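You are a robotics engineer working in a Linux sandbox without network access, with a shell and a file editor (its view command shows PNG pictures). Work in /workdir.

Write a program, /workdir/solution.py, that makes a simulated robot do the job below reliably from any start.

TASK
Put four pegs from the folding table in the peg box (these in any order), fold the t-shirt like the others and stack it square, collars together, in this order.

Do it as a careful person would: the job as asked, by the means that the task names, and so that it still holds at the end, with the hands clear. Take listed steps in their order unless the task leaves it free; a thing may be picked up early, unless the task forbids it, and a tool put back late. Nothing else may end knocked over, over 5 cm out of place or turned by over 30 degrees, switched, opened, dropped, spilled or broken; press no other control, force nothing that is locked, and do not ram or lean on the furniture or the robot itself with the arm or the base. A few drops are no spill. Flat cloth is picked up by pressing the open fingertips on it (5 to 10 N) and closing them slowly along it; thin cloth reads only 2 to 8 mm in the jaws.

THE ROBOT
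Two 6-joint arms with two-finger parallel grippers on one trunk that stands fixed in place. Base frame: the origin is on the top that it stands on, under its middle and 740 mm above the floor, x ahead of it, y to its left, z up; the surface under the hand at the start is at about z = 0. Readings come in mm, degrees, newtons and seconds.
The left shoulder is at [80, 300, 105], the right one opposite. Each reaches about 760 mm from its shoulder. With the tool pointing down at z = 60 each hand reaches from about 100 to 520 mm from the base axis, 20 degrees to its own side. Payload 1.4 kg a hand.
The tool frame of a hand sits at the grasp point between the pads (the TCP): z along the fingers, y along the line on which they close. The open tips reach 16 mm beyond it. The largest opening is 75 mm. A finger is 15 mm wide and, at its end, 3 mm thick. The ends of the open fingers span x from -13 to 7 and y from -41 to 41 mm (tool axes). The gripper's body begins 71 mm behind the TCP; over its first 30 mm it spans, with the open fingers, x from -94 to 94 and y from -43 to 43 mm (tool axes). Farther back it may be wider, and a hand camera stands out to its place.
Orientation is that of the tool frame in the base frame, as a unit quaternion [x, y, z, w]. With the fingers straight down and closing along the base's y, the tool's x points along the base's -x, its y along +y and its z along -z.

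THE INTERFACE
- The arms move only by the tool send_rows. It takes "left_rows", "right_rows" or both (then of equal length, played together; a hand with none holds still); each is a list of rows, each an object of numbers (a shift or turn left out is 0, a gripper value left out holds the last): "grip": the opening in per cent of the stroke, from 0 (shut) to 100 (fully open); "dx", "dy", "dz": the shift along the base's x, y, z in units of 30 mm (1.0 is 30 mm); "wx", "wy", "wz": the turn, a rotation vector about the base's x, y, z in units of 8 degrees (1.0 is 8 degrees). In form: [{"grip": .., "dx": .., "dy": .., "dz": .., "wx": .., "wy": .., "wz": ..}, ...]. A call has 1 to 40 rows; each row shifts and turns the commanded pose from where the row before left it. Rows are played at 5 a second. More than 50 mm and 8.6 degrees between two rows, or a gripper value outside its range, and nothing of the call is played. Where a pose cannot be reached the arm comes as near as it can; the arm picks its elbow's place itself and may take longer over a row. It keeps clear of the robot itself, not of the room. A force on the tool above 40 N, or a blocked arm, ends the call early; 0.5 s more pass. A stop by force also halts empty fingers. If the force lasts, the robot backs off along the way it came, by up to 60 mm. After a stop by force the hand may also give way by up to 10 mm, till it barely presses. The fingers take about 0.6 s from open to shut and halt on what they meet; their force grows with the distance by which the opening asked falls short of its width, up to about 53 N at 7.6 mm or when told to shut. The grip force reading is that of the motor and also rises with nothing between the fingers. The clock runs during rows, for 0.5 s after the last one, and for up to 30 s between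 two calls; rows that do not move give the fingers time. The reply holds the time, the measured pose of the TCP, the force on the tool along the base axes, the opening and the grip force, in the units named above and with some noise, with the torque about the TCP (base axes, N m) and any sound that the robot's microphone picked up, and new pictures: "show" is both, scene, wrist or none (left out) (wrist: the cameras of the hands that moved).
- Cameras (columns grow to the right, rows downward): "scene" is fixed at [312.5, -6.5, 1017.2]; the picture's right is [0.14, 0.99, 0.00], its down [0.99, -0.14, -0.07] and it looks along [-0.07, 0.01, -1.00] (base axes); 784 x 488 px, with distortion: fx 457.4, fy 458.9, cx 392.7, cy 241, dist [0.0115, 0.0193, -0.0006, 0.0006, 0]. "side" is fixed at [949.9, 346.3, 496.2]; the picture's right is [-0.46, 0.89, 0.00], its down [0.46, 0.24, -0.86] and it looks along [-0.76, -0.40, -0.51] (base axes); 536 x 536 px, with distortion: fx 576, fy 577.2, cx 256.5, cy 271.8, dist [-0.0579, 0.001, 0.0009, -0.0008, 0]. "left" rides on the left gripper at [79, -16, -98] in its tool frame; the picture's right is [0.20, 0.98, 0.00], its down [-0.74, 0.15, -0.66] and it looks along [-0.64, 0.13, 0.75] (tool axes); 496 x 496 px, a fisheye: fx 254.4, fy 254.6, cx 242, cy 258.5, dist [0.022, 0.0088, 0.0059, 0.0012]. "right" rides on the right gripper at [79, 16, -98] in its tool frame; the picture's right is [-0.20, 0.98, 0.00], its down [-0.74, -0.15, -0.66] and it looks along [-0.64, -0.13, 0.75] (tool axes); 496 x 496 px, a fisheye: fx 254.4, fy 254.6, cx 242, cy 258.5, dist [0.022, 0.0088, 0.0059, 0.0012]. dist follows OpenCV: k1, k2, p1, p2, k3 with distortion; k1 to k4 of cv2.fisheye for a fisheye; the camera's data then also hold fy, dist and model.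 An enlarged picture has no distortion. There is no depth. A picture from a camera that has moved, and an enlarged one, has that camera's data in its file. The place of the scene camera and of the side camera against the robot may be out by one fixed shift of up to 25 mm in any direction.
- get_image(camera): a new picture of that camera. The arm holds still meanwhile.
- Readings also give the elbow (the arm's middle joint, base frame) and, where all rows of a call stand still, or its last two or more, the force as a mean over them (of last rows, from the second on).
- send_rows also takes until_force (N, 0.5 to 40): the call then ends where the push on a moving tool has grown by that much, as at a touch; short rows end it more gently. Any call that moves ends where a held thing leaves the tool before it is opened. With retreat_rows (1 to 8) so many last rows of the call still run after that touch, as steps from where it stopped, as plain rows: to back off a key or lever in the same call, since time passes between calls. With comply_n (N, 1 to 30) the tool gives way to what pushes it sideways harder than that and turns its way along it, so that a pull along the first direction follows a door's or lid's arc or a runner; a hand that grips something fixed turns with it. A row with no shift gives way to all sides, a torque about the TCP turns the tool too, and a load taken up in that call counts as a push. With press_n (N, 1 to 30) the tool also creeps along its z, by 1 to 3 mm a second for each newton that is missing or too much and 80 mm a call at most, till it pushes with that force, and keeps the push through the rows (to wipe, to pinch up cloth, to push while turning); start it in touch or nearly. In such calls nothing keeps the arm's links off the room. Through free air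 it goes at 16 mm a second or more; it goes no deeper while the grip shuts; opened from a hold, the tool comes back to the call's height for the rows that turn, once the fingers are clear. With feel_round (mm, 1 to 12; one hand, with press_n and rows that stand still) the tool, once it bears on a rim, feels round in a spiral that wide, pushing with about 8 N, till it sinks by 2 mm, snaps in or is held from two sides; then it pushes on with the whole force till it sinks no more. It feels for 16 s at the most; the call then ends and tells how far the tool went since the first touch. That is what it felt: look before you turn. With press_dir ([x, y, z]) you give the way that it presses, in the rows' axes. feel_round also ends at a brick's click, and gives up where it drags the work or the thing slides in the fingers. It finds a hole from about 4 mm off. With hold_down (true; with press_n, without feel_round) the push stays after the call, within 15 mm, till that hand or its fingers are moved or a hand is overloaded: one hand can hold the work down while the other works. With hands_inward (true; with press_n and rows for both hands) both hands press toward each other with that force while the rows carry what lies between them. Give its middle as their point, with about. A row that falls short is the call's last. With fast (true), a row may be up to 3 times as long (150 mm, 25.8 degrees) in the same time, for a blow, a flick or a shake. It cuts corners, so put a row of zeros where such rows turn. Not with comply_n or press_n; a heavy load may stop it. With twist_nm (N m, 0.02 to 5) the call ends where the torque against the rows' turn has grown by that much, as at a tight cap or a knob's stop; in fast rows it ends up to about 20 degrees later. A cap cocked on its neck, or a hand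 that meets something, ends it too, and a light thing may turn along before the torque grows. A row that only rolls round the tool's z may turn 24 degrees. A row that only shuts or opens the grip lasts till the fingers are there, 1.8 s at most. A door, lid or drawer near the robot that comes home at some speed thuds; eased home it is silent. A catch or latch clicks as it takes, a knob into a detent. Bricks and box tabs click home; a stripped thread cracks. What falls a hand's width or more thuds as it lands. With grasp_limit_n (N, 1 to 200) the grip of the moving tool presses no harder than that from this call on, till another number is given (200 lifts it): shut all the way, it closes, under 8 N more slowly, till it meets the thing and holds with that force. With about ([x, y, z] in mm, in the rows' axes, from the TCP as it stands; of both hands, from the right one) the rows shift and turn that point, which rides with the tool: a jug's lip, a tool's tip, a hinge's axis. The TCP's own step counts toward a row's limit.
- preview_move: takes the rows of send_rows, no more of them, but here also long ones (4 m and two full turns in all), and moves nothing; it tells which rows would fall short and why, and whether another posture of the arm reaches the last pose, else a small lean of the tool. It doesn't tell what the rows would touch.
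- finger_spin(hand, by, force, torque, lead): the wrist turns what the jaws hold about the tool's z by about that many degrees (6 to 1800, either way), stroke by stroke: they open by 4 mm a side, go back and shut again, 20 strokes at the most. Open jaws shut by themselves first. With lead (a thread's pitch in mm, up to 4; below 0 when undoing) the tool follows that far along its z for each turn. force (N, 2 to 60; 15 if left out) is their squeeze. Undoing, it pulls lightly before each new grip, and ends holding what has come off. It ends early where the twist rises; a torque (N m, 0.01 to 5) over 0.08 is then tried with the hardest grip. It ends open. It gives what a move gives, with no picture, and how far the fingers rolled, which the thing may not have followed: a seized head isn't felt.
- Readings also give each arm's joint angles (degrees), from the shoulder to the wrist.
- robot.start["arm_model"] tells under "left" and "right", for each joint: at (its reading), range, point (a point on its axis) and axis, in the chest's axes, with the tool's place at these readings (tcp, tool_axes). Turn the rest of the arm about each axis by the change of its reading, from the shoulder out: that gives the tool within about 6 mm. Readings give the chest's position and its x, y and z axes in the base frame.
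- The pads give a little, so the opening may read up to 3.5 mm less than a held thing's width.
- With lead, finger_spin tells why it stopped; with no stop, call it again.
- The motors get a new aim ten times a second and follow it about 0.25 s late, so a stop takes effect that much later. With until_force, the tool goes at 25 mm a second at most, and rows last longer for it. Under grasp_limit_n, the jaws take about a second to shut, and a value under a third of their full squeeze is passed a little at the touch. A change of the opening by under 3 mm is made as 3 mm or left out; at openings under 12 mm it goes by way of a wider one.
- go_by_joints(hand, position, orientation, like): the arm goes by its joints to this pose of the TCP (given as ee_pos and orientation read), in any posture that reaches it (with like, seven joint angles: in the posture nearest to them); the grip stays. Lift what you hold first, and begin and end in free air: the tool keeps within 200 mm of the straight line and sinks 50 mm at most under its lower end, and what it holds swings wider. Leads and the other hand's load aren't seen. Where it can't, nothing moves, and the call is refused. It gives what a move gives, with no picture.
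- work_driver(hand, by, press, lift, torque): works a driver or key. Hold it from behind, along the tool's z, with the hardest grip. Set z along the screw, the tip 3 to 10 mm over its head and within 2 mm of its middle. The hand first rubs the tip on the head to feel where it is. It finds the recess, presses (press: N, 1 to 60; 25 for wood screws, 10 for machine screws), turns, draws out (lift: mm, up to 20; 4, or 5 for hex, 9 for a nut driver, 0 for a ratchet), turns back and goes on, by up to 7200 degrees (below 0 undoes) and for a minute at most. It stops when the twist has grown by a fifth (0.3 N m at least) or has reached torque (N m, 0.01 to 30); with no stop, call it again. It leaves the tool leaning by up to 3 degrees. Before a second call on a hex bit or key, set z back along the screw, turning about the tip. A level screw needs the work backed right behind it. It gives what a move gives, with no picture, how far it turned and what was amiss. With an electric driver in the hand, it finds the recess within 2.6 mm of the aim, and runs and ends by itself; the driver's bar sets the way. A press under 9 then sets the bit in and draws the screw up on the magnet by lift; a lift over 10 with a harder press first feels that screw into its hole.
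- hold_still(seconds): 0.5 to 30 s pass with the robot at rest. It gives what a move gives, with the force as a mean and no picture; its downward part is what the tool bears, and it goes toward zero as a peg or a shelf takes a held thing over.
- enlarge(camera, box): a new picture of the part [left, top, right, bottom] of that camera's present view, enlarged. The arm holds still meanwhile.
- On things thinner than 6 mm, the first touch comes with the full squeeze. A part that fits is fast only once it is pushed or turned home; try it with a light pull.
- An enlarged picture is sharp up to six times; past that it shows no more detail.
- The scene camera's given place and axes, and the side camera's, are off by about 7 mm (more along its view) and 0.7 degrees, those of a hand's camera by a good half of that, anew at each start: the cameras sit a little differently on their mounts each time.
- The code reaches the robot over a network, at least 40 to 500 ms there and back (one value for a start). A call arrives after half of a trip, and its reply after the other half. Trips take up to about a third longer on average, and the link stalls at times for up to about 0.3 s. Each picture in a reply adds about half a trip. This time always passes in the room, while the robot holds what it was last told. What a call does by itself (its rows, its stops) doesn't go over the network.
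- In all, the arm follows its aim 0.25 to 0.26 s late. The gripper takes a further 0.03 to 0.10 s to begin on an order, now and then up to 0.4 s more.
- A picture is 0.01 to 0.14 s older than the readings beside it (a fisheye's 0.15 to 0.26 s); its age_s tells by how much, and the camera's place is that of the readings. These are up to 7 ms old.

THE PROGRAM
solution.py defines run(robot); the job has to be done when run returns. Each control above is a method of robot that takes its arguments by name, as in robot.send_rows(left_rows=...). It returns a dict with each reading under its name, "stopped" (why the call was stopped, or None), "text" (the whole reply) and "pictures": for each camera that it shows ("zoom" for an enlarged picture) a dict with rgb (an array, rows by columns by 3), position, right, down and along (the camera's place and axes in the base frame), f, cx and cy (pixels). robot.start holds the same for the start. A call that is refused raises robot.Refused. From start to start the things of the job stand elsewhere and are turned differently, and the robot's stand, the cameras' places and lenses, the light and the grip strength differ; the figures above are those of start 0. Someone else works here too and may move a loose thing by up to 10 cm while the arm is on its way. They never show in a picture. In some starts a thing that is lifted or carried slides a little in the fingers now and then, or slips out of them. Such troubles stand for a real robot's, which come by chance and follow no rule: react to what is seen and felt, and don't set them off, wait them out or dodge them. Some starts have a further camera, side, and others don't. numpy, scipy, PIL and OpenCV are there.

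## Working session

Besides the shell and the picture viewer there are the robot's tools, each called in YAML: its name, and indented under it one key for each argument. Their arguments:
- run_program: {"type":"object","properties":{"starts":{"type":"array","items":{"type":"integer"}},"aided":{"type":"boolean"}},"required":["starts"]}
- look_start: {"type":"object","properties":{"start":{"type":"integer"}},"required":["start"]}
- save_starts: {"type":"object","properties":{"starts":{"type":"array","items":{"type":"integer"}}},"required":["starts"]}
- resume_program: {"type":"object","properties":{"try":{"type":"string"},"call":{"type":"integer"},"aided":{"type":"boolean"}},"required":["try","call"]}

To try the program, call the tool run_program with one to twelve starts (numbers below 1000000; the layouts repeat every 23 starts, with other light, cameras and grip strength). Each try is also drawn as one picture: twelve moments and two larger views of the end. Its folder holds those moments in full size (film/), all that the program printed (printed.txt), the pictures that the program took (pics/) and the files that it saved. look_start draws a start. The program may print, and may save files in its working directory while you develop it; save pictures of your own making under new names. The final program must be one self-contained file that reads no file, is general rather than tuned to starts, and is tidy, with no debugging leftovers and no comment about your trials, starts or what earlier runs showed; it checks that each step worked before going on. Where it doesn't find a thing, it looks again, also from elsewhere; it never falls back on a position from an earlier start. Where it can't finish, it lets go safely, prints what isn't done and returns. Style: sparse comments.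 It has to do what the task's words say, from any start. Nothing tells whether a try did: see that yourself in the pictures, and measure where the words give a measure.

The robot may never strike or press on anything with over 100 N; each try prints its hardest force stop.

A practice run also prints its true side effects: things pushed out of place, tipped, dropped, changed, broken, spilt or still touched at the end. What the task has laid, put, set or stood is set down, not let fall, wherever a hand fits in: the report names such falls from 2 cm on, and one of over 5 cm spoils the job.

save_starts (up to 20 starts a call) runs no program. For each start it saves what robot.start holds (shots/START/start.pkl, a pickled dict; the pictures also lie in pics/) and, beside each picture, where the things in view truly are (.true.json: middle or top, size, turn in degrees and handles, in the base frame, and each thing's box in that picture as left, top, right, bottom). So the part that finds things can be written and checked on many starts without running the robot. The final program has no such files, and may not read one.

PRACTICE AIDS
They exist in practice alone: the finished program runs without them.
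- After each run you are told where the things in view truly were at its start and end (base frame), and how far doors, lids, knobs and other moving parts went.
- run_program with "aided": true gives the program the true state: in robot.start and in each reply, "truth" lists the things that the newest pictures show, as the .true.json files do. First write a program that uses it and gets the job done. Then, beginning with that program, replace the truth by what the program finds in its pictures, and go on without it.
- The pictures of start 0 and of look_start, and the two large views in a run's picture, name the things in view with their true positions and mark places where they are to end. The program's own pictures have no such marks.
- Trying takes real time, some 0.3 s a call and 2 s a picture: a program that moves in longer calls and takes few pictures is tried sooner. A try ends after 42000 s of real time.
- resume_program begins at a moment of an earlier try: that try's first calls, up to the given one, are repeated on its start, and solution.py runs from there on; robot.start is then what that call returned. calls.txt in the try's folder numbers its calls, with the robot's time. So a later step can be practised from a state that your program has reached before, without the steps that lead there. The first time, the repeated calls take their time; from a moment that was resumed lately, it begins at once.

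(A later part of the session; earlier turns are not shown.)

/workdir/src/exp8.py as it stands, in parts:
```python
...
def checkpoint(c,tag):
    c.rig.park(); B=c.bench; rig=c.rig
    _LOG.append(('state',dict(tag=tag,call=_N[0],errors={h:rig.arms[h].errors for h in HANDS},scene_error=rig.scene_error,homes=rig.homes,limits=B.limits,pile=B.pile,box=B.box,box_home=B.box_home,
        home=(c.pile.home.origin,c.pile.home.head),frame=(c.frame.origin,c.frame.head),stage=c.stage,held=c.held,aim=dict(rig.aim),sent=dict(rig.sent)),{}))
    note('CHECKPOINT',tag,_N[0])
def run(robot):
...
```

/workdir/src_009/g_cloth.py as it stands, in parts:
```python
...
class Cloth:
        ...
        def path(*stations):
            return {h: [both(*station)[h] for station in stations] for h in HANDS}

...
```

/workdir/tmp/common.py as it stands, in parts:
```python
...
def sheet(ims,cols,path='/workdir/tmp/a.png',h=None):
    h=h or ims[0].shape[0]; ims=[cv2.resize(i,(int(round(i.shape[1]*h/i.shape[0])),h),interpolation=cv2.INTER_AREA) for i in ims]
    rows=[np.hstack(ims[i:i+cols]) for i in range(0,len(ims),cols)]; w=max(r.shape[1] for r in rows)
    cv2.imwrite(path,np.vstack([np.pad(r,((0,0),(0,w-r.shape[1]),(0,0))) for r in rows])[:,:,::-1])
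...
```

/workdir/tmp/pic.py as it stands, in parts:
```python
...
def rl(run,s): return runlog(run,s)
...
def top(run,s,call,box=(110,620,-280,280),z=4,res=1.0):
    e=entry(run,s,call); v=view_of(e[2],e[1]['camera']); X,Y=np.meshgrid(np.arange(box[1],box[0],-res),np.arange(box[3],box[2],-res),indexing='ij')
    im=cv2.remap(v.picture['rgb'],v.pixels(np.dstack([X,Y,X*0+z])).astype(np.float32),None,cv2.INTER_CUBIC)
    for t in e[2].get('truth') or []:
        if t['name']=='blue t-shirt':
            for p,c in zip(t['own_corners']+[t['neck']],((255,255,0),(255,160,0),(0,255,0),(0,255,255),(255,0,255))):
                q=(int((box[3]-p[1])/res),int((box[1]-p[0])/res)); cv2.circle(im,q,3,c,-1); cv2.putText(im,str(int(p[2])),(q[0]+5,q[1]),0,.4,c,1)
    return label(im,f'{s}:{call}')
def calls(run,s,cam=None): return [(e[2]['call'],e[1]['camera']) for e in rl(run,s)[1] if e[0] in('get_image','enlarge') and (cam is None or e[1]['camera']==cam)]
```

run_program:
  starts: [0,1,2,5,7,12,20,18,4,8,11,19]
  aided: true

```text
start 0: the program ran to its end; ended at 448 s after 335 calls; force stops 0; side effects: tee pile was pushed out of place; picture: runs/010_start0/film.png
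truly, at the start (base frame, mm): peg middle [189.0, 29.0, 8.0], turned 142.0 degrees; peg box inside top [347.0, -200.0, 5.0], turned 114.0 degrees; peg middle [554.0, -69.0, 8.0], turned -40.0 degrees; peg middle [578.0, 158.0, 8.0], turned -72.0 degrees; peg middle [144.0, -233.0, 8.0], turned -85.0 degrees; blue t-shirt middle [329.0, 135.0, 32.0], its own corners (two of the hem, then the upper outer ends) [[345.0, 146.0, 21.0], [324.0, 149.0, 1.0], [315.0, 74.0, 1.0], [295.0, 238.0, 7.0]], the middle of its top edge [266.0, 134.0, 1.0], 19% lying open; folded yellow t-shirt middle [452.0, 347.0, 31.0], turned 84.0 degrees; folded red t-shirt middle [442.0, 361.0, 10.0], turned 81.0 degrees; peg box middle [347.0, -200.0, 20.0], turned 114.0 degrees
truly, at the end (base frame, mm): peg middle [319.0, -213.0, 13.0], turned -67.0 degrees; peg box inside top [345.0, -197.0, 5.0], turned 115.0 degrees; peg middle [369.0, -188.0, 13.0], turned 119.0 degrees; peg middle [344.0, -202.0, 13.0], turned -62.0 degrees; peg middle [347.0, -198.0, 29.0], turned 146.0 degrees; blue t-shirt middle [341.0, 21.0, 7.0], its own corners (two of the hem, then the upper outer ends) [[188.0, -87.0, 31.0], [181.0, 140.0, 16.0], [450.0, 224.0, 1.0], [390.0, -4.0, 21.0]], the middle of its top edge [536.0, -18.0, 2.0], 68% lying open; folded yellow t-shirt middle [355.0, 352.0, 31.0], turned 87.0 degrees; folded red t-shirt middle [360.0, 359.0, 10.0], turned 86.0 degrees
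the pile is out of reach

start 1: the program ran to its end; ended at 350 s after 207 calls; force stops 0; side effects: none; picture: runs/010_start1/film.png
truly, at the start (base frame, mm): peg middle [186.0, -4.0, 8.0], turned -70.0 degrees; peg box inside top [407.0, -224.0, 5.0], turned 155.0 degrees; peg middle [537.0, -288.0, 8.0], turned -113.0 degrees; peg middle [237.0, -40.0, 8.0], turned -87.0 degrees; peg middle [274.0, 111.0, 8.0], turned 100.0 degrees; blue t-shirt middle [443.0, 140.0, 32.0], its own corners (two of the hem, then the upper outer ends) [[461.0, 147.0, 21.0], [441.0, 154.0, 1.0], [420.0, 81.0, 1.0], [427.0, 246.0, 7.0]], the middle of its top edge [381.0, 148.0, 1.0], 19% lying open; folded yellow t-shirt middle [358.0, 371.0, 31.0], turned 69.0 degrees; peg box middle [407.0, -224.0, 20.0], turned 155.0 degrees; folded red t-shirt middle [352.0, 378.0, 10.0], turned 66.0 degrees
truly, at the end (base frame, mm): peg middle [410.0, -240.0, 13.0], turned 156.0 degrees; peg box inside top [419.0, -218.0, 5.0], turned 155.0 degrees; peg middle [428.0, -198.0, 13.0], turned 156.0 degrees; peg middle [414.0, -218.0, 13.0], turned 159.0 degrees; peg middle [421.0, -218.0, 29.0], turned 5.0 degrees; blue t-shirt middle [362.0, -10.0, 12.0], its own corners (two of the hem, then the upper outer ends) [[280.0, -126.0, 16.0], [226.0, -46.0, 21.0], [414.0, -21.0, 17.0], [443.0, 40.0, 29.0]], the middle of its top edge [534.0, 13.0, 2.0], 40% lying open; folded yellow t-shirt middle [352.0, 366.0, 31.0], turned 69.0 degrees; folded red t-shirt middle [347.0, 371.0, 10.0], turned 67.0 degrees
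the pile is out of reach

start 2: the program ran to its end; ended at 443 s after 259 calls; force stops 0; side effects: tee pile was pushed out of place; picture: runs/010_start2/film.png
truly, at the start (base frame, mm): peg middle [596.0, 15.0, 8.0], turned -105.0 degrees; peg box inside top [157.0, -148.0, 5.0], turned 161.0 degrees; peg middle [453.0, -97.0, 8.0], turned 24.0 degrees; peg middle [353.0, -66.0, 8.0], turned 59.0 degrees; peg middle [515.0, -178.0, 8.0], turned 97.0 degrees; blue t-shirt middle [387.0, 179.0, 32.0], its own corners (two of the hem, then the upper outer ends) [[401.0, 193.0, 21.0], [380.0, 191.0, 1.0], [391.0, 116.0, 1.0], [327.0, 268.0, 7.0]], the middle of its top edge [328.0, 160.0, 1.0], 19% lying open; folded yellow t-shirt middle [491.0, 451.0, 31.0], turned 87.0 degrees; folded red t-shirt middle [482.0, 463.0, 10.0], turned 84.0 degrees; peg box middle [157.0, -148.0, 20.0], turned 161.0 degrees
truly, at the end (base frame, mm): peg middle [147.0, -177.0, 13.0], turned -20.0 degrees; peg box inside top [154.0, -148.0, 5.0], turned 162.0 degrees; peg middle [163.0, -124.0, 13.0], turned -21.0 degrees; peg middle [151.0, -147.0, 13.0], turned 164.0 degrees; peg middle [155.0, -151.0, 29.0], turned -171.0 degrees; blue t-shirt middle [488.0, 269.0, 49.0], its own corners (two of the hem, then the upper outer ends) [[416.0, 213.0, 44.0], [405.0, 381.0, 17.0], [489.0, 275.0, 53.0], [525.0, 155.0, 20.0]], the middle of its top edge [378.0, 257.0, 2.0], 32% lying open

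start 5: the program ran to its end; ended at 617 s after 380 calls; force stops 1, the hardest at 40 N; side effects: tee pile was pushed out of place; picture: runs/010_start5/film.png
truly, at the start (base frame, mm): peg middle [302.0, -5.0, 8.0], turned -169.0 degrees; peg box inside top [544.0, -144.0, 5.0], turned 160.0 degrees; peg middle [138.0, -190.0, 8.0], turned 138.0 degrees; peg middle [201.0, 66.0, 8.0], turned 107.0 degrees; peg middle [354.0, -173.0, 8.0], turned -58.0 degrees; blue t-shirt middle [414.0, 150.0, 32.0], its own corners (two of the hem, then the upper outer ends) [[433.0, 151.0, 21.0], [416.0, 165.0, 1.0], [373.0, 102.0, 1.0], [430.0, 256.0, 7.0]], the middle of its top edge [357.0, 177.0, 1.0], 20% lying open; folded yellow t-shirt middle [424.0, 407.0, 31.0], turned 108.0 degrees; folded red t-shirt middle [411.0, 407.0, 10.0], turned 106.0 degrees; peg box middle [544.0, -144.0, 20.0], turned 160.0 degrees
truly, at the end (base frame, mm): peg middle [539.0, -172.0, 13.0], turned -19.0 degrees; peg box inside top [546.0, -146.0, 5.0], turned 160.0 degrees; peg middle [556.0, -126.0, 13.0], turned 161.0 degrees; peg middle [544.0, -149.0, 13.0], turned -19.0 degrees; peg middle [548.0, -147.0, 29.0], turned 9.0 degrees; blue t-shirt middle [466.0, 238.0, 56.0], its own corners (two of the hem, then the upper outer ends) [[404.0, 180.0, 45.0], [373.0, 302.0, 14.0], [475.0, 199.0, 58.0], [480.0, 220.0, 47.0]], the middle of its top edge [365.0, 233.0, 7.0], 26% lying open

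start 7: the program ran to its end; ended at 438 s after 262 calls; force stops 0; side effects: none; picture: runs/010_start7/film.png
truly, at the start (base frame, mm): peg middle [214.0, -38.0, 8.0], turned -163.0 degrees; peg box inside top [325.0, -224.0, 5.0], turned -10.0 degrees; peg middle [546.0, 54.0, 8.0], turned -114.0 degrees; peg middle [175.0, -221.0, 8.0], turned 77.0 degrees; peg middle [485.0, -95.0, 8.0], turned -164.0 degrees; blue t-shirt middle [358.0, 107.0, 32.0], its own corners (two of the hem, then the upper outer ends) [[374.0, 118.0, 21.0], [353.0, 120.0, 1.0], [347.0, 45.0, 1.0], [319.0, 207.0, 7.0]], the middle of its top edge [296.0, 101.0, 1.0], 20% lying open; peg box middle [325.0, -224.0, 20.0], turned -10.0 degrees; folded yellow t-shirt middle [416.0, 447.0, 31.0], turned 90.0 degrees; folded red t-shirt middle [405.0, 455.0, 10.0], turned 88.0 degrees
truly, at the end (base frame, mm): peg middle [315.0, -253.0, 13.0], turned -9.0 degrees; peg box inside top [319.0, -222.0, 5.0], turned -10.0 degrees; peg middle [325.0, -194.0, 13.0], turned 173.0 degrees; peg middle [319.0, -225.0, 13.0], turned 170.0 degrees; peg middle [318.0, -225.0, 29.0], turned -161.0 degrees; blue t-shirt middle [343.0, 29.0, 10.0], its own corners (two of the hem, then the upper outer ends) [[146.0, -36.0, 24.0], [159.0, 33.0, 16.0], [452.0, 62.0, 22.0], [483.0, 45.0, 14.0]], the middle of its top edge [539.0, 53.0, 2.0], 50% lying open; folded yellow t-shirt middle [402.0, 435.0, 31.0], turned 90.0 degrees; folded red t-shirt middle [401.0, 441.0, 10.0], turned 89.0 degrees
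the pile is out of reach

start 12: the program ran to its end; ended at 480 s after 272 calls; force stops 0; side effects: none; picture: runs/010_start12/film.png
truly, at the start (base frame, mm): peg middle [321.0, 15.0, 8.0], turned -94.0 degrees; peg box inside top [518.0, -111.0, 5.0], turned 93.0 degrees; peg middle [214.0, 220.0, 8.0], turned 75.0 degrees; peg middle [255.0, -169.0, 8.0], turned 54.0 degrees; peg middle [287.0, -91.0, 8.0], turned 13.0 degrees; blue t-shirt middle [464.0, 139.0, 32.0], its own corners (two of the hem, then the upper outer ends) [[479.0, 152.0, 21.0], [457.0, 151.0, 1.0], [462.0, 76.0, 1.0], [412.0, 232.0, 7.0]], the middle of its top edge [403.0, 125.0, 1.0], 20% lying open; folded yellow t-shirt middle [460.0, 422.0, 31.0], turned 92.0 degrees; folded red t-shirt middle [448.0, 428.0, 10.0], turned 90.0 degrees; peg box middle [518.0, -111.0, 20.0], turned 93.0 degrees
truly, at the end (base frame, mm): peg middle [489.0, -112.0, 13.0], turned 92.0 degrees; peg box inside top [514.0, -112.0, 5.0], turned 93.0 degrees; peg middle [546.0, -104.0, 13.0], turned 95.0 degrees; peg middle [517.0, -115.0, 13.0], turned -87.0 degrees; peg middle [506.0, -104.0, 29.0], turned -58.0 degrees; blue t-shirt middle [341.0, 24.0, 11.0], its own corners (two of the hem, then the upper outer ends) [[201.0, -2.0, 44.0], [209.0, 23.0, 20.0], [402.0, 25.0, 14.0], [440.0, 46.0, 26.0]], the middle of its top edge [539.0, 31.0, 2.0], 41% lying open; folded red t-shirt middle [444.0, 408.0, 10.0], turned 90.0 degrees; folded yellow t-shirt middle [461.0, 405.0, 31.0], turned 91.0 degrees
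the pile is out of reach

start 20: the program ran to its end; ended at 353 s after 210 calls; force stops 0; side effects: none; picture: runs/010_start20/film.png
truly, at the start (base frame, mm): peg middle [172.0, -129.0, 8.0], turned 119.0 degrees; peg box inside top [385.0, -177.0, 5.0], turned -160.0 degrees; peg middle [151.0, -249.0, 8.0], turned 154.0 degrees; peg middle [436.0, -35.0, 8.0], turned -152.0 degrees; peg middle [481.0, 128.0, 8.0], turned -119.0 degrees; blue t-shirt middle [264.0, 95.0, 32.0], its own corners (two of the hem, then the upper outer ends) [[281.0, 104.0, 21.0], [260.0, 108.0, 1.0], [250.0, 33.0, 1.0], [232.0, 197.0, 7.0]], the middle of its top edge [202.0, 94.0, 1.0], 19% lying open; folded yellow t-shirt middle [363.0, 375.0, 31.0], turned 79.0 degrees; folded red t-shirt middle [355.0, 389.0, 10.0], turned 77.0 degrees; peg box middle [385.0, -177.0, 20.0], turned -160.0 degrees
truly, at the end (base frame, mm): peg middle [377.0, -148.0, 13.0], turned -163.0 degrees; peg box inside top [384.0, -170.0, 5.0], turned -161.0 degrees; peg middle [395.0, -190.0, 13.0], turned 17.0 degrees; peg middle [386.0, -171.0, 13.0], turned -162.0 degrees; peg middle [390.0, -177.0, 29.0], turned -133.0 degrees; blue t-shirt middle [337.0, 18.0, 11.0], its own corners (two of the hem, then the upper outer ends) [[208.0, -42.0, 26.0], [166.0, 4.0, 14.0], [419.0, 8.0, 15.0], [457.0, 36.0, 5.0]], the middle of its top edge [520.0, 38.0, 2.0], 43% lying open; folded yellow t-shirt middle [377.0, 363.0, 31.0], turned 79.0 degrees; folded red t-shirt middle [373.0, 375.0, 10.0], turned 78.0 degrees
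the pile is out of reach

start 18: the program ran to its end; ended at 450 s after 247 calls; force stops 0; side effects: none; picture: runs/010_start18/film.png
truly, at the start (base frame, mm): peg middle [258.0, -232.0, 8.0], turned -55.0 degrees; peg box inside top [398.0, -243.0, 5.0], turned 11.0 degrees; peg middle [179.0, -170.0, 8.0], turned -61.0 degrees; peg middle [447.0, 170.0, 8.0], turned -54.0 degrees; peg middle [418.0, -62.0, 8.0], turned -117.0 degrees; blue t-shirt middle [267.0, 164.0, 32.0], its own corners (two of the hem, then the upper outer ends) [[279.0, 179.0, 21.0], [258.0, 176.0, 1.0], [274.0, 102.0, 1.0], [202.0, 250.0, 7.0]], the middle of its top edge [208.0, 142.0, 1.0], 20% lying open; peg box middle [398.0, -243.0, 20.0], turned 11.0 degrees; folded yellow t-shirt middle [314.0, 374.0, 31.0], turned 92.0 degrees; folded red t-shirt middle [302.0, 381.0, 10.0], turned 90.0 degrees
truly, at the end (base frame, mm): peg middle [395.0, -267.0, 13.0], turned 10.0 degrees; peg box inside top [390.0, -243.0, 5.0], turned 9.0 degrees; peg middle [381.0, -216.0, 13.0], turned -174.0 degrees; peg middle [395.0, -242.0, 13.0], turned -171.0 degrees; peg middle [392.0, -243.0, 29.0], turned 32.0 degrees; blue t-shirt middle [330.0, 5.0, 9.0], its own corners (two of the hem, then the upper outer ends) [[136.0, -5.0, 19.0], [178.0, 34.0, 29.0], [415.0, -11.0, 6.0], [462.0, 31.0, 15.0]], the middle of its top edge [523.0, 22.0, 2.0], 48% lying open; folded yellow t-shirt middle [310.0, 358.0, 31.0], turned 91.0 degrees; folded red t-shirt middle [299.0, 362.0, 10.0], turned 90.0 degrees
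the pile is out of reach

start 4: the program ran to its end; ended at 546 s after 292 calls; force stops 0; side effects: tee pile tipped; tee pile on the floor; tee pile was pushed out of place; tee pile was dropped, not set down; picture: runs/010_start4/film.png
truly, at the start (base frame, mm): peg middle [287.0, -275.0, 8.0], turned 127.0 degrees; peg box inside top [248.0, 8.0, 5.0], turned 121.0 degrees; peg middle [490.0, -218.0, 8.0], turned -20.0 degrees; peg middle [422.0, 99.0, 8.0], turned -76.0 degrees; peg middle [391.0, -265.0, 8.0], turned -149.0 degrees; blue t-shirt middle [465.0, -107.0, 33.0], its own corners (two of the hem, then the upper outer ends) [[474.0, -125.0, 21.0], [479.0, -104.0, 1.0], [405.0, -90.0, 1.0], [569.0, -79.0, 7.0]], the middle of its top edge [467.0, -44.0, 1.0], 20% lying open; peg box middle [248.0, 8.0, 20.0], turned 121.0 degrees; folded yellow t-shirt middle [681.0, -121.0, 31.0], turned -20.0 degrees; folded red t-shirt middle [689.0, -115.0, 10.0], turned -23.0 degrees
truly, at the end (base frame, mm): peg middle [224.0, -10.0, 13.0], turned -61.0 degrees; peg box inside top [250.0, 11.0, 5.0], turned 121.0 degrees; peg middle [275.0, 23.0, 13.0], turned -59.0 degrees; peg middle [249.0, 9.0, 13.0], turned -59.0 degrees; peg middle [249.0, 11.0, 29.0], turned -30.0 degrees; blue t-shirt middle [628.0, 38.0, 21.0], its own corners (two of the hem, then the upper outer ends) [[582.0, 64.0, 40.0], [555.0, 118.0, 16.0], [622.0, 69.0, 29.0], [624.0, 40.0, 12.0]], the middle of its top edge [597.0, 63.0, 19.0], 19% lying open

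start 8: the program ran to its end; ended at 754 s after 404 calls; force stops 0; side effects: tee pile was pushed out of place; picture: runs/010_start8/film.png
truly, at the start (base frame, mm): peg middle [180.0, -117.0, 8.0], turned -127.0 degrees; peg box inside top [182.0, 40.0, 5.0], turned 23.0 degrees; peg middle [229.0, 241.0, 8.0], turned -106.0 degrees; peg middle [304.0, -251.0, 8.0], turned -21.0 degrees; peg middle [537.0, -281.0, 8.0], turned -81.0 degrees; blue t-shirt middle [489.0, -122.0, 32.0], its own corners (two of the hem, then the upper outer ends) [[498.0, -139.0, 21.0], [502.0, -118.0, 1.0], [427.0, -108.0, 1.0], [591.0, -90.0, 7.0]], the middle of its top edge [487.0, -60.0, 1.0], 19% lying open; peg box middle [182.0, 40.0, 20.0], turned 23.0 degrees; folded yellow t-shirt middle [710.0, -77.0, 31.0], turned -30.0 degrees; folded red t-shirt middle [717.0, -73.0, 10.0], turned -33.0 degrees
truly, at the end (base frame, mm): peg middle [173.0, 65.0, 13.0], turned -157.0 degrees; peg box inside top [182.0, 42.0, 5.0], turned 24.0 degrees; peg middle [188.0, 11.0, 13.0], turned -158.0 degrees; peg middle [179.0, 38.0, 13.0], turned 23.0 degrees; peg middle [180.0, 44.0, 29.0], turned -129.0 degrees; blue t-shirt middle [678.0, -82.0, 48.0], its own corners (two of the hem, then the upper outer ends) [[630.0, -59.0, 5.0], [736.0, -24.0, 43.0], [649.0, -116.0, 56.0], [687.0, -102.0, 58.0]], the middle of its top edge [538.0, -98.0, 7.0], 21% lying open

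start 11: the program ran to its end; ended at 539 s after 249 calls; force stops 1, the hardest at 40 N; side effects: none; picture: runs/010_start11/film.png
truly, at the start (base frame, mm): peg middle [513.0, -254.0, 8.0], turned 125.0 degrees; peg box inside top [275.0, -20.0, 5.0], turned 93.0 degrees; peg middle [390.0, 167.0, 8.0], turned -151.0 degrees; peg middle [142.0, 140.0, 8.0], turned -156.0 degrees; peg middle [181.0, -95.0, 8.0], turned -81.0 degrees; blue t-shirt middle [458.0, -80.0, 32.0], its own corners (two of the hem, then the upper outer ends) [[472.0, -94.0, 21.0], [470.0, -72.0, 1.0], [395.0, -84.0, 1.0], [547.0, -20.0, 7.0]], the middle of its top edge [439.0, -21.0, 1.0], 19% lying open; peg box middle [275.0, -20.0, 20.0], turned 93.0 degrees; folded yellow t-shirt middle [691.0, -65.0, 31.0], turned -14.0 degrees; folded red t-shirt middle [702.0, -57.0, 10.0], turned -17.0 degrees
truly, at the end (base frame, mm): peg middle [255.0, -26.0, 13.0], turned -87.0 degrees; peg box inside top [283.0, -23.0, 5.0], turned 94.0 degrees; peg middle [310.0, -22.0, 13.0], turned -81.0 degrees; peg middle [281.0, -26.0, 13.0], turned 94.0 degrees; peg middle [282.0, -23.0, 29.0], turned 121.0 degrees; blue t-shirt middle [397.0, 122.0, 18.0], its own corners (two of the hem, then the upper outer ends) [[359.0, 43.0, 2.0], [326.0, 97.0, 5.0], [401.0, 81.0, 29.0], [379.0, -55.0, 3.0]], the middle of its top edge [301.0, 116.0, 16.0], 29% lying open
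the cloth slipped or the arm was stopped

start 19: the program ran to its end; ended at 484 s after 292 calls; force stops 0; side effects: tee pile was pushed out of place; picture: runs/010_start19/film.png
truly, at the start (base frame, mm): peg middle [143.0, -108.0, 8.0], turned 178.0 degrees; peg box inside top [147.0, 118.0, 5.0], turned -162.0 degrees; peg middle [314.0, -187.0, 8.0], turned 67.0 degrees; peg middle [453.0, 156.0, 8.0], turned -123.0 degrees; peg middle [116.0, -190.0, 8.0], turned -109.0 degrees; blue t-shirt middle [460.0, -86.0, 32.0], its own corners (two of the hem, then the upper outer ends) [[474.0, -100.0, 21.0], [472.0, -79.0, 1.0], [397.0, -88.0, 1.0], [550.0, -29.0, 7.0]], the middle of its top edge [443.0, -26.0, 1.0], 20% lying open; peg box middle [147.0, 118.0, 20.0], turned -162.0 degrees; folded yellow t-shirt middle [720.0, -133.0, 31.0], turned 11.0 degrees; folded red t-shirt middle [719.0, -119.0, 10.0], turned 9.0 degrees
truly, at the end (base frame, mm): peg middle [159.0, 90.0, 13.0], turned -171.0 degrees; peg box inside top [148.0, 118.0, 5.0], turned -162.0 degrees; peg middle [142.0, 143.0, 13.0], turned -159.0 degrees; peg middle [153.0, 120.0, 13.0], turned -161.0 degrees; peg middle [151.0, 124.0, 29.0], turned 47.0 degrees; blue t-shirt middle [637.0, -44.0, 26.0], its own corners (two of the hem, then the upper outer ends) [[596.0, -6.0, 27.0], [589.0, -12.0, 21.0], [657.0, -34.0, 33.0], [625.0, -31.0, 35.0]], the middle of its top edge [599.0, -12.0, 33.0], 17% lying open
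```

```bash
cd /workdir; for s in 0 1 2 5 7 12 20 18 4 8 11 19; do echo "== $s"; grep -v '^  #' runs/010_start$s/log.txt | grep -E '^(stage|open|spoilt|SPOILT|FAILED|strip|left folded|packet|slid|back|END|TIME|VARIANT|landing|CHECK)' | cut -c1-90 | tr '\n' '|' | sed 's/stage //g; s/ False//g; s/CHECKPOINT/CP/g' | cut -c1-900; echo; done
```

```text
== 0
slide [[343.1, -202.1], 114.65] [[31.0, -124.0], 180.0]|slide [[31.0, -124.0], 180.0] [[31.0, -124.0], 180.0]|VARIANT i {'corner': 90, 'end': [0, 35, 16, 64], 'sweep': 9} 604.53|CP heap 233|heap|line|diagonal|hem|open 4.37 -9.77 [112.9, -2.0] -1.08|CP spread 269|TIME 1705.3|left folded [116.8, -2.9] -1.24 169.3 245.88|strip [336.5, 48.3] 188.05 409.15 338.08|CP strip 286|landing [[356.4, 374.3], -5.09] 238.95|slid True [[355.4, 357.7], -2.37]|CP slid 302|FAILED the pile is out of reach|back [[355.4, 357.7], -2.37]|slide [[31.0, -124.0], 180.0] [[343.1, -202.1], 114.65]|slide [[343.1, -202.1], 114.65] [[343.1, -202.1], 114.65]|END 2391.74|

== 1
slide [[409.0, -227.3], 155.36] [[31.0, -124.0], 180.0]|slide [[31.0, -124.0], 180.0] [[31.0, -124.0], 180.0]|VARIANT i {'corner': 90, 'end': [90, 24, 12, 66], 'sweep': 9} 427.25|CP heap 103|heap|line|diagonal|sleeves|hem|open 4.9 -32.09 [114.6, -0.7] 0.75|CP spread 144|TIME 1590.3|left folded [114.8, -2.0] 1.85 86.92 89.7|strip [329.1, -2.7] 2.56 432.18 196.52|CP strip 160|landing [[340.6, 318.4], -25.23] 38.0|slid True [[342.0, 331.5], -19.07]|CP slid 170|FAILED the pile is out of reach|back True [[355.3, 369.6], -19.15]|slide [[31.0, -124.0], 180.0] [[409.0, -227.3], 155.36]|slide [[409.0, -227.3], 155.36] [[409.0, -227.3], 155.36]|END 2172.29|

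== 2
slide [[153.9, -154.4], 161.38] [[31.0, -124.0], 180.0]|slide [[31.0, -124.0], 180.0] [[31.0, -124.0], 180.0]|VARIANT i {'corner': 90, 'end': [90, 35, 10, 64], 'sweep': 9} 486.26|CP heap 125|heap|line|diagonal|hem|open 5.82 10.07 [101.7, 1.1] -1.63|CP spread 156|TIME 1475.1|left folded [106.9, 11.3] -2.68 92.29 94.11|strip [326.2, 6.1] 177.14 420.34 178.26|CP strip 175|landing [[403.0, 230.6], -8.17] 97.38|slid True [[411.3, 236.7], -3.2]|CP slid 191|CP stacked 205|back [[476.3, 264.1], 6.76]|slide [[31.0, -124.0], 180.0] [[153.9, -154.4], 161.38]|slide [[153.9, -154.4], 161.38] [[153.9, -154.4], 161.38]|END 2658.21|

== 5
slide [[542.1, -146.4], 159.9] [[31.0, -124.0], 180.0]|slide [[280.0, -135.2], 169.95] [[31.0, -124.0], 180.0]|slide [[31.0, -124.0], 180.0] [[31.0, -124.0], 180.0]|VARIANT i {'corner': 0, 'end': [90, 24, 10, 66], 'sweep': 25} 473.5|CP heap 138|heap|line|diagonal|hem|open 5.93 14.58 [100.3, -0.4] -0.22|hem|line|diagonal|sleeves|hem|open 4.3 -6.74 [86.0, -1.9] -0.07|CP spread 223|TIME 2759.1|left folded [83.2, 3.6] 0.44 74.84 76.75|strip [316.2, -5.1] 1.1 399.76 172.68|CP strip 239|landing [[416.4, 211.7], 1.87] 146.07|slid True [[427.0, 222.6], 7.71]|CP slid 267|CP stacked 282|back [[459.9, 240.2], 13.36]|slide [[31.0, -124.0], 180.0] [[542.1, -146.4], 159.9]|slide [[13.2, -116.0], 178.86] [[542.1, -146.4], 159.9]|slide [[280.0, -131.2], 169.38] [[542.1, -146.4], 159.9]|slide [[542.1, -146.4], 159.9] [[542.1, -146.4], 159.9]|END 3730.44|

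== 7
slide [[322.5, -228.6], 169.65] [[31.0, -124.0], 180.0]|slide [[31.0, -124.0], 180.0] [[31.0, -124.0], 180.0]|VARIANT i {'corner': 90, 'end': [45, 35, 14, 72], 'sweep': 25} 418.05|CP heap 113|heap|line|diagonal|spoilt a pinch came up empty|diagonal|sleeves|line|diagonal|hem|open 13.06 6.95 [110.5, 9.7] 5.25|CP spread 185|TIME 2337.93|left folded [115.2, 20.9] 3.75 87.14 90.6|strip [334.1, 26.3] 4.52 426.61 197.95|CP strip 205|landing [[384.8, 281.5], -10.49] 133.79|slid True [[400.8, 286.3], -4.74]|CP slid 227|FAILED the pile is out of reach|back True [[406.4, 435.6], 1.18]|slide [[31.0, -124.0], 180.0] [[322.5, -228.6], 169.65]|slide [[322.5, -228.6], 169.65] [[322.5, -228.6], 169.65]|END 2846.25|

== 12
slide [[516.0, -111.2], 93.36] [[31.0, -124.0], 180.0]|slide [[38.1, -108.0], 179.09] [[31.0, -124.0], 180.0]|VARIANT i {'corner': 0, 'end': [0, 26, 11, 64], 'sweep': 25} 445.67|CP heap 105|heap|line|diagonal|sleeves|hem|line|diagonal|sleeves|hem|open 5.57 0.28 [105.8, 2.3] 1.08|CP spread 191|TIME 2694.48|left folded [106.6, 4.6] 1.49 89.73 96.73|strip [331.9, 12.0] 3.93 411.97 179.73|CP strip 209|landing [[393.3, 251.4], -8.24] 122.19|slid True [[406.8, 257.1], -4.89]|CP slid 229|FAILED the pile is out of reach|back True [[465.1, 403.5], 2.59]|slide [[38.1, -108.0], 179.09] [[516.0, -111.2], 93.36]|slide [[516.0, -111.2], 93.36] [[516.0, -111.2], 93.36]|END 3195.67|

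== 20
slide [[387.9, -181.7], 18.58] [[31.0, -124.0], 0.0]|slide [[31.0, -124.0], 0.0] [[31.0, -124.0], 0.0]|VARIANT i {'corner': 90, 'end': [90, 24, 12, 66], 'sweep': 9} 419.61|CP heap 105|heap|line|diagonal|hem|open 4.3 3.55 [101.7, 2.3] 3.97|CP spread 135|TIME 1379.66|left folded [102.4, -5.2] 6.04 95.44 102.71|strip [319.2, 16.6] 4.58 426.0 194.63|CP strip 153|landing [[387.7, 269.4], -15.34] 76.82|slid True [[395.8, 279.4], -9.42]|CP slid 169|FAILED the pile is out of reach|back True [[378.9, 367.1], -9.2]|slide [[31.0, -124.0], 0.0] [[387.9, -181.7], 18.58]|slide [[387.9, -181.7], 18.58] [[387.9, -181.7], 18.58]|END 2084.92|

== 18
slide [[395.1, -239.6], 10.03] [[31.0, -124.0], 0.0]|slide [[31.0, -124.0], 0.0] [[31.0, -124.0], 0.0]|VARIANT i {'corner': 0, 'end': [45, 26, 11, 74], 'sweep': 9} 525.46|CP heap 117|heap|line|diagonal|sleeves|hem|open 16.77 22.09 [114.9, 11.0] 4.36|hem|open 4.41 3.02 [101.6, -5.1] 3.13|CP spread 178|TIME 2281.01|left folded [100.0, 2.7] 3.03 85.3 87.52|strip [314.7, 2.4] 4.81 434.32 193.64|CP strip 194|landing [[384.0, 245.0], -8.17] 126.11|slid [[310.7, 253.2], -2.92]|CP slid 212|FAILED the pile is out of reach|back True [[311.2, 359.2], 2.79]|slide [[31.0, -124.0], 0.0] [[395.1, -239.6], 10.03]|slide [[395.1, -239.6], 10.03] [[395.1, -239.6], 10.03]|END 2819.81|

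== 4
slide [[245.4, 5.7], 120.68] [[31.0, 124.0], 180.0]|slide [[31.0, 124.0], 180.0] [[31.0, 124.0], 180.0]|VARIANT H {'corner': 90, 'end': [0, 35, 16, 64], 'sweep': 35} 497.91|CP heap 108|heap|line|diagonal|sleeves|hem|open 5.66 -10.81 [120.6, -1.3] -3.12|CP spread 160|TIME 1774.02|left folded [124.2, 10.3] -5.21 80.67 84.1|strip [347.8, -15.7] 171.23 412.68 181.74|CP strip 176|packet [[241.9, 0.6], -9.74] 191.46 184.56 2371.1|CP packet 188|landing [[525.0, 75.0], -42] 223.48|slid True [[525.0, 75.0], -42.0]|CP slid 208|CP stacked 218|back1 True [[597.7, -97.4], -108.01]|back True [[683.3, -125.2], -108.01]|slide [[31.0, 124.0], 180.0] [[245.4, 5.7], 120.68]|slide [[245.4, 5.7], 120.68] [[245.4, 5.7], 120.68]|END 3473.12|

== 8
slide [[175.3, 43.1], 203.59] [[31.0, 124.0], 180.0]|slide [[31.0, 124.0], 180.0] [[31.0, 124.0], 180.0]|VARIANT D {'corner': 0, 'end': [90, 24, 10, 66], 'sweep': 25} 388.9|CP heap 103|heap|line|diagonal|hem|open 7.99 -7.86 [105.2, 13.2] -4.68|CP spread 149|TIME 1295.12|left folded [101.3, 5.2] -1.95 93.05 97.35|strip [321.6, 7.9] 176.14 416.48 176.68|CP strip 173|packet [[177.0, 9.6], 0.64] 212.77 178.02 1947.21|CP packet 188|landing [[495.0, 30.0], -42] 186.9|slid [[712.2, -121.0], -118.57]|CP slid 255|CP stacked 264|back1 [[645.7, -90.7], -103.27]|back [[654.9, -79.5], -90.41]|slide [[31.0, 124.0], 180.0] [[175.3, 43.1], 203.59]|slide [[175.3, 43.1], 203.59] [[175.3, 43.1], 203.59]|END 3277.55|

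== 11
slide [[273.0, -20.2], 92.95] [[31.0, -124.0], 180.0]|slide [[31.0, -124.0], 180.0] [[31.0, -124.0], 180.0]|VARIANT D {'corner': 90, 'end': [45, 35, 14, 72], 'sweep': 25} 473.45|CP heap 103|heap|line|diagonal|sleeves|hem|open 4.75 1.78 [94.5, 3.6] 1.25|CP spread 145|TIME 1778.99|left folded [97.0, 12.8] 0.48 79.39 90.69|strip [326.9, 9.2] 178.34 402.64 190.46|CP strip 162|packet [[187.6, 9.6], 0.83] 211.78 201.96 2502.29|CP packet 174|landing [[480.0, -15.0], -42] 159.2|slid [[691.6, -76.1], -108.31]|CP slid 226|FAILED the cloth slipped or the arm was stopped|slide [[31.0, -124.0], 180.0] [[273.0, -20.2], 92.95]|slide [[273.0, -20.2], 92.95] [[273.0, -20.2], 92.95]|END 3199.59|

== 19
slide [[146.3, 121.9], 17.93] [[31.0, 124.0], 0.0]|slide [[31.0, 124.0], 0.0] [[31.0, 124.0], 0.0]|VARIANT H {'corner': 0, 'end': [0, 26, 11, 64], 'sweep': 25} 454.89|CP heap 138|heap|line|diagonal|hem|open 5.32 7.07 [89.4, 8.1] -2.69|CP spread 180|TIME 1412.18|left folded [93.0, 12.3] -2.23 77.69 80.19|strip [317.1, -3.2] 175.65 407.79 179.08|CP strip 196|packet [[202.4, 9.4], -8.98] 199.95 184.33 2169.11|CP packet 208|landing [[480.0, -15.0], -42] 159.04|slid True [[480.0, -15.0], -42.0]|CP slid 228|CP stacked 238|back1 [[653.8, -58.4], -8.47]|back [[731.6, -70.0], -8.47]|slide [[31.0, 124.0], 0.0] [[146.3, 121.9], 17.93]|slide [[146.3, 121.9], 17.93] [[146.3, 121.9], 17.93]|END 3048.34|
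```

```bash
cd /workdir && cat tmp/seq.py tmp/pic.py tmp/common.py tmp/v2.py tmp/lib.py
```

```text
from lib import *
from v2 import view_of
def shots(run,s,box=(60,660,-340,340),h=230,kinds=('enlarge',)):
    st,L=runlog(run,s); out=[]; last=None; pins=[]
    for name,kw,r in L:
        if name in kinds:
            cam=kw['camera']
            im=np.ascontiguousarray(np.clip(view_of(r,cam).plan(4)[0],0,255).astype(np.uint8))
            T=[t for t in r.get('truth') or [] if t['name']=='blue t-shirt']
            if T:
                for p,c in zip(T[0]['own_corners']+[T[0]['neck']],((255,255,0),(255,160,0),(0,255,0),(0,255,255),(255,0,255))): dot(im,p[:2],c,3)
            out.append([im,r['call']]); 
        if name=='note' and kw[0]=='pinch' and out:
            for w in kw[1].values(): draw(out[-1][0],np.array([w[:2]-17*way(w[3]+90),w[:2]+17*way(w[3]+90)]),(255,0,0))
    return [label(show(im,*box),f'{s}:{n}') for im,n in out]
if __name__=='__main__':
    ims=[]
    for s in sys.argv[2].split(','): ims+=shots(sys.argv[1],int(s))
    sheet(ims,8,h=215)
from lib import *
from v2 import view_of
import functools
@functools.lru_cache(4)
def rl(run,s): return runlog(run,s)
def entry(run,s,call): return next(e for e in rl(run,s)[1] if e[0]!='note' and e[2].get('call')==call)
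def raw(run,s,call):
    e=entry(run,s,call); return label(next(iter(e[2]['pictures'].values()))['rgb'],f'{s}:{call}')
def top(run,s,call,box=(110,620,-280,280),z=4,res=1.0):
    e=entry(run,s,call); v=view_of(e[2],e[1]['camera']); X,Y=np.meshgrid(np.arange(box[1],box[0],-res),np.arange(box[3],box[2],-res),indexing='ij')
    im=cv2.remap(v.picture['rgb'],v.pixels(np.dstack([X,Y,X*0+z])).astype(np.float32),None,cv2.INTER_CUBIC)
    for t in e[2].get('truth') or []:
        if t['name']=='blue t-shirt':
            for p,c in zip(t['own_corners']+[t['neck']],((255,255,0),(255,160,0),(0,255,0),(0,255,255),(255,0,255))):
                q=(int((box[3]-p[1])/res),int((box[1]-p[0])/res)); cv2.circle(im,q,3,c,-1); cv2.putText(im,str(int(p[2])),(q[0]+5,q[1]),0,.4,c,1)
    return label(im,f'{s}:{call}')
def calls(run,s,cam=None): return [(e[2]['call'],e[1]['camera']) for e in rl(run,s)[1] if e[0] in('get_image','enlarge') and (cam is None or e[1]['camera']==cam)]
import pickle,cv2,numpy as np,json
def load(s): return pickle.load(open(f'/workdir/shots/{s}/start.pkl','rb'))
def truth(s,c='scene'): return json.load(open(f'/workdir/shots/{s}/pics/000_{c}.true.json'))['things']
def project(cam,P):
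    P=np.asarray(P,float); d=P-np.asarray(cam['position'])
    x=d@np.asarray(cam['right']); y=d@np.asarray(cam['down']); z=d@np.asarray(cam['along'])
    k=cam.get('dist'); fy=cam.get('fy',cam['f'])
    if cam.get('model')=='fisheye':
        r=np.hypot(x,y)+1e-9; t=np.arctan2(r,z); t2=t*t
        s=t*(1+t2*(k[0]+t2*(k[1]+t2*(k[2]+t2*k[3]))))/r; a=x*s; b=y*s
    else:
        z=np.maximum(z,1e-3); a=x/z; b=y/z
        if k is not None:
            r2=np.minimum(a*a+b*b,2); g=1+r2*(k[0]+r2*(k[1]+r2*k[4]))
            a,b=a*g+2*k[2]*a*b+k[3]*(r2+2*a*a), b*g+k[2]*(r2+2*b*b)+2*k[3]*a*b
    return np.stack([cam['f']*a+cam['cx'],fy*b+cam['cy']],-1)
def top(cam,z=0,x0=-100,x1=1000,y0=-700,y1=700,res=2.):
    xs=np.arange(x1,x0,-res); ys=np.arange(y1,y0,-res)
    X,Y=np.meshgrid(xs,ys,indexing='ij'); uv=project(cam,np.stack([X,Y,np.full_like(X,z)],-1)).astype(np.float32)
    return cv2.remap(cam['rgb'],uv[...,0],uv[...,1],cv2.INTER_LINEAR)
def runlog(run,s): return pickle.load(open(f'/workdir/runs/{run}_start{s}/log.pkl','rb'))
def sheet(ims,cols,path='/workdir/tmp/a.png',h=None):
    h=h or ims[0].shape[0]; ims=[cv2.resize(i,(int(round(i.shape[1]*h/i.shape[0])),h),interpolation=cv2.INTER_AREA) for i in ims]
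    rows=[np.hstack(ims[i:i+cols]) for i in range(0,len(ims),cols)]; w=max(r.shape[1] for r in rows)
    cv2.imwrite(path,np.vstack([np.pad(r,((0,0),(0,w-r.shape[1]),(0,0))) for r in rows])[:,:,::-1])
def label(im,t):
    im=np.ascontiguousarray(im).copy(); cv2.putText(im,str(t),(4,18),0,0.6,(255,255,0),2); return im
import os
for _f in ('a','b'):
    if os.path.exists(f'/workdir/tmp/{_f}.png'): os.remove(f'/workdir/tmp/{_f}.png')
from lib import *
def view_of(r,cam):
    p=r['pictures'][cam if cam in r['pictures'] else 'zoom']
    v=View(p)
    if cam=='scene': return v.moved(r['scene_error'])
    a=Arm(cam); a.errors=r['errors'][cam]; v.hide_gripper(*r['reading'][cam],r['widths'][cam]); return v.on_arm(a,*r['reading'][cam])
if __name__=='__main__':
  ims=[]
  for s in (0,3,4,13,19,21):
    st,L=runlog('007',s)
    k=[i for i,l in enumerate(L) if l[0]=='note' and l[1][0]=='pile'][-1]; pile=L[k][1][2]
    n,kw,r=L[k-1]; v=view_of(r,kw['camera']); im=np.clip(v.plan(34)[0],0,255).astype(np.uint8).copy()
    draw(im,rectangle(*pile)); c=pile[0]
    ims.append(label(cv2.resize(show(im,c[0]-170,c[0]+170,c[1]-170,c[1]+170),(400,400)),s))
    t=[t for t in st['truth'] if 'yellow' in t['name']]; print(s,np.round(pile[0]),np.round(pile[1:]),t and (t[0]['centre'],t[0]['size'],t[0]['yaw']))
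  for s in (0,3,4,13,19,21):
    st,L=runlog('007',s)
    n,kw,r=[l for l in L if l[0]=='get_image' and l[1]['camera']=='scene'][1]
    v=view_of(r,'scene'); im=np.clip(v.plan(8)[0],0,255).astype(np.uint8).copy()
    for p,rr in (((0,0),50),((60,300),35),((60,-300),35)): draw(im,np.array([np.array(p)+rr*way(a) for a in range(0,360,20)]))
    ims.append(label(cv2.resize(show(im,-80,300,-380,380),(800,400)),s))
  sheet(ims[:6],6,'/workdir/tmp/a.png',300); sheet(ims[6:],3,'/workdir/tmp/b.png',300)
  cv2.imwrite('/workdir/tmp/a.png',np.vstack([cv2.imread('/workdir/tmp/a.png'),cv2.imread('/workdir/tmp/b.png')]))
import sys,glob; sys.path.insert(0,'/workdir/tmp')
from common import *
import time
for f in sorted(glob.glob('/workdir/src/[a-j]_*.py')): exec(compile(open(f).read(),f,'exec'))
def show(a,x0=-80,x1=900,y0=-660,y1=660):
    a=np.asarray(a)
    if a.dtype==bool: a=a*255.
    if a.ndim==2: a=np.dstack([a]*3)
    i0,j0=cell_of((x0,y0)).astype(int); i1,j1=cell_of((x1,y1)).astype(int)
    return np.ascontiguousarray(np.clip(a[i0:i1,j0:j1],0,255).astype(np.uint8)[::-1,::-1])
def draw(im,pts,col=(255,0,0),closed=True):
    cv2.polylines(im,[np.round(cell_of(pts)[:,::-1]*16).astype(np.int32)],closed,col,1,cv2.LINE_8,4)
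def dot(im,p,col=(255,0,0),r=3): cv2.circle(im,tuple(np.round(cell_of(p)[::-1]).astype(int).tolist()),r,col,-1)
def tmask(lim): return ((GRID>lim[0])&(GRID<lim[1])).all(-1)
```

```bash
cd /workdir && cat > tmp/cp.py <<'E'
from pic import *
def cps(run,s): return {e[1]['tag']:e[1] for e in rl(run,s)[1] if e[0]=='state'}
def after(run,s,call,n=1): return [c for c,cam in calls(run,s) if c>call][:n]
E
python3 - <<'E'
import sys; sys.path.insert(0,'/workdir/tmp')
from cp import *
ims=[]
for s in (0,1,2,5,7,12,20,18,4,8,11,19):
    c=cps('010',s); k=after('010',s,c['strip']['call'])[0]
    ims.append(top('010',s,k,(60,600,-150,150),8,1.0))
sheet(ims,6,h=500)
E
```

```text
(no output)
```

View /workdir/tmp/a.png

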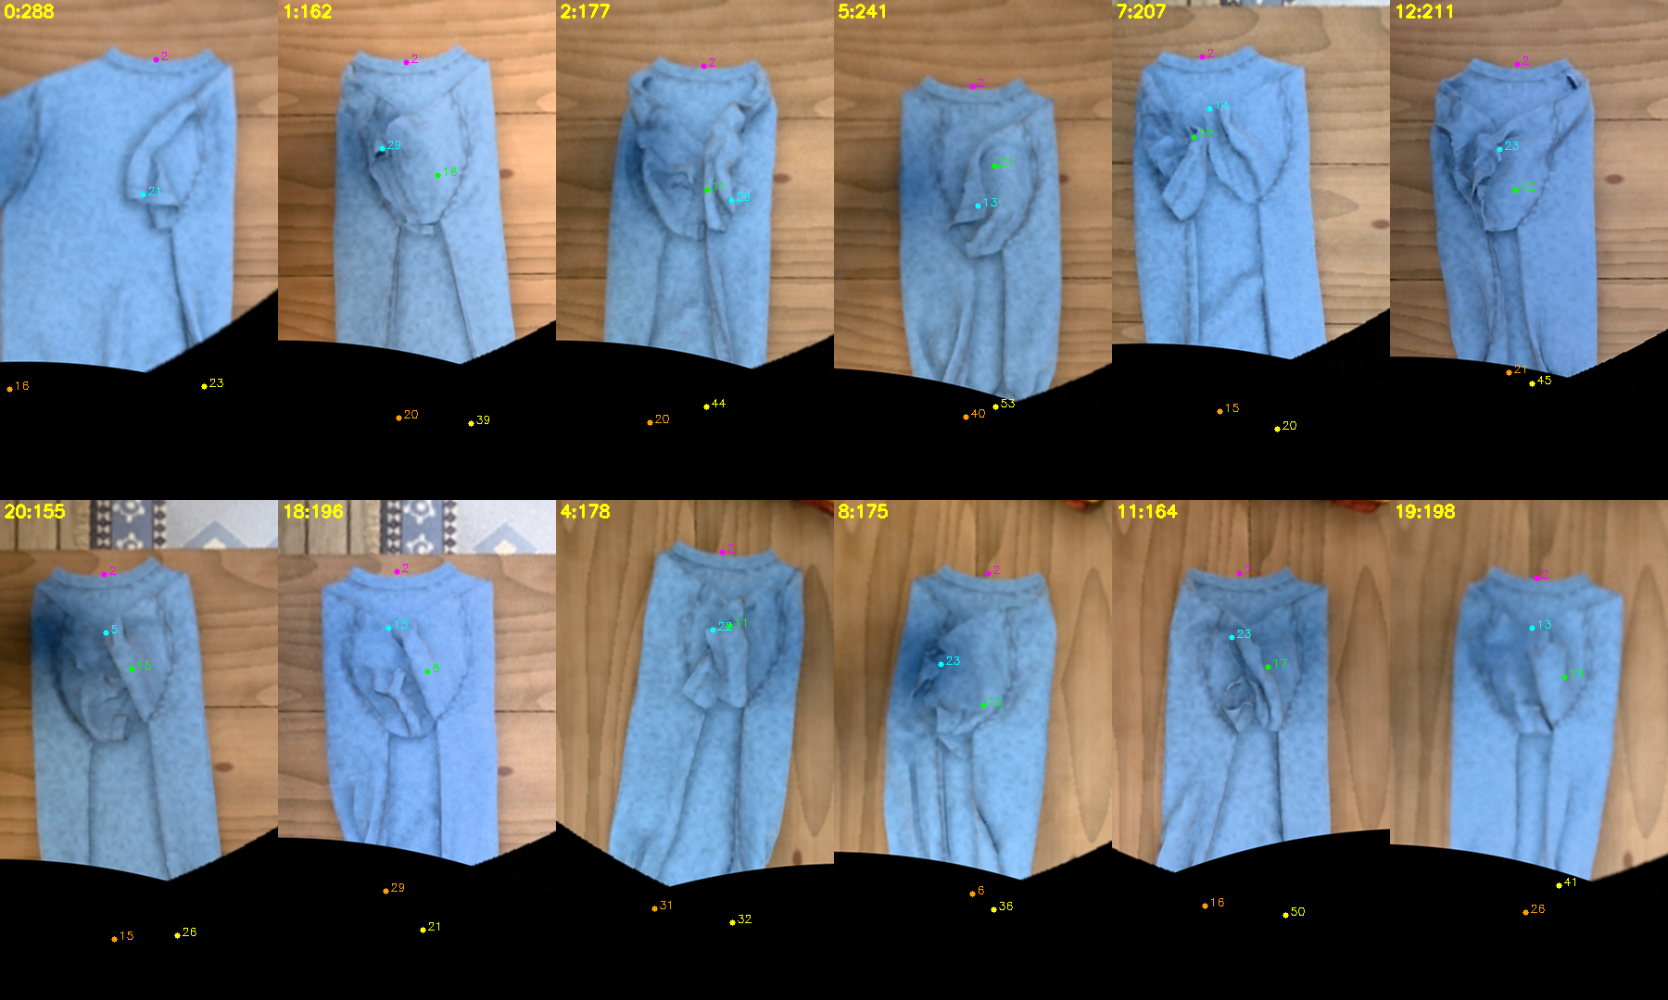

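```bash
cd /workdir && python3 - <<'E'
import sys; sys.path.insert(0,'/workdir/tmp')
from cp import *
ims=[]
for s in (0,1,2,5,7,12,20,18,4,8,11,19):
    c=cps('010',s); L=rl('010',s)[1]
    en=[e[2]['call'] for e in L if e[0]=='enlarge']
    ks=[[k for k in en if k<=c['spread']['call']][-1]]+[k for k in en if c['spread']['call']<k<=c['strip']['call']]
    ims+=[top('010',s,ks[0],(60,580,-260,260),4,1.5),top('010',s,ks[-1],(60,580,-130,130),8,1.5)]
sheet(ims,8,h=290)
E
```

```text
(no output)
```

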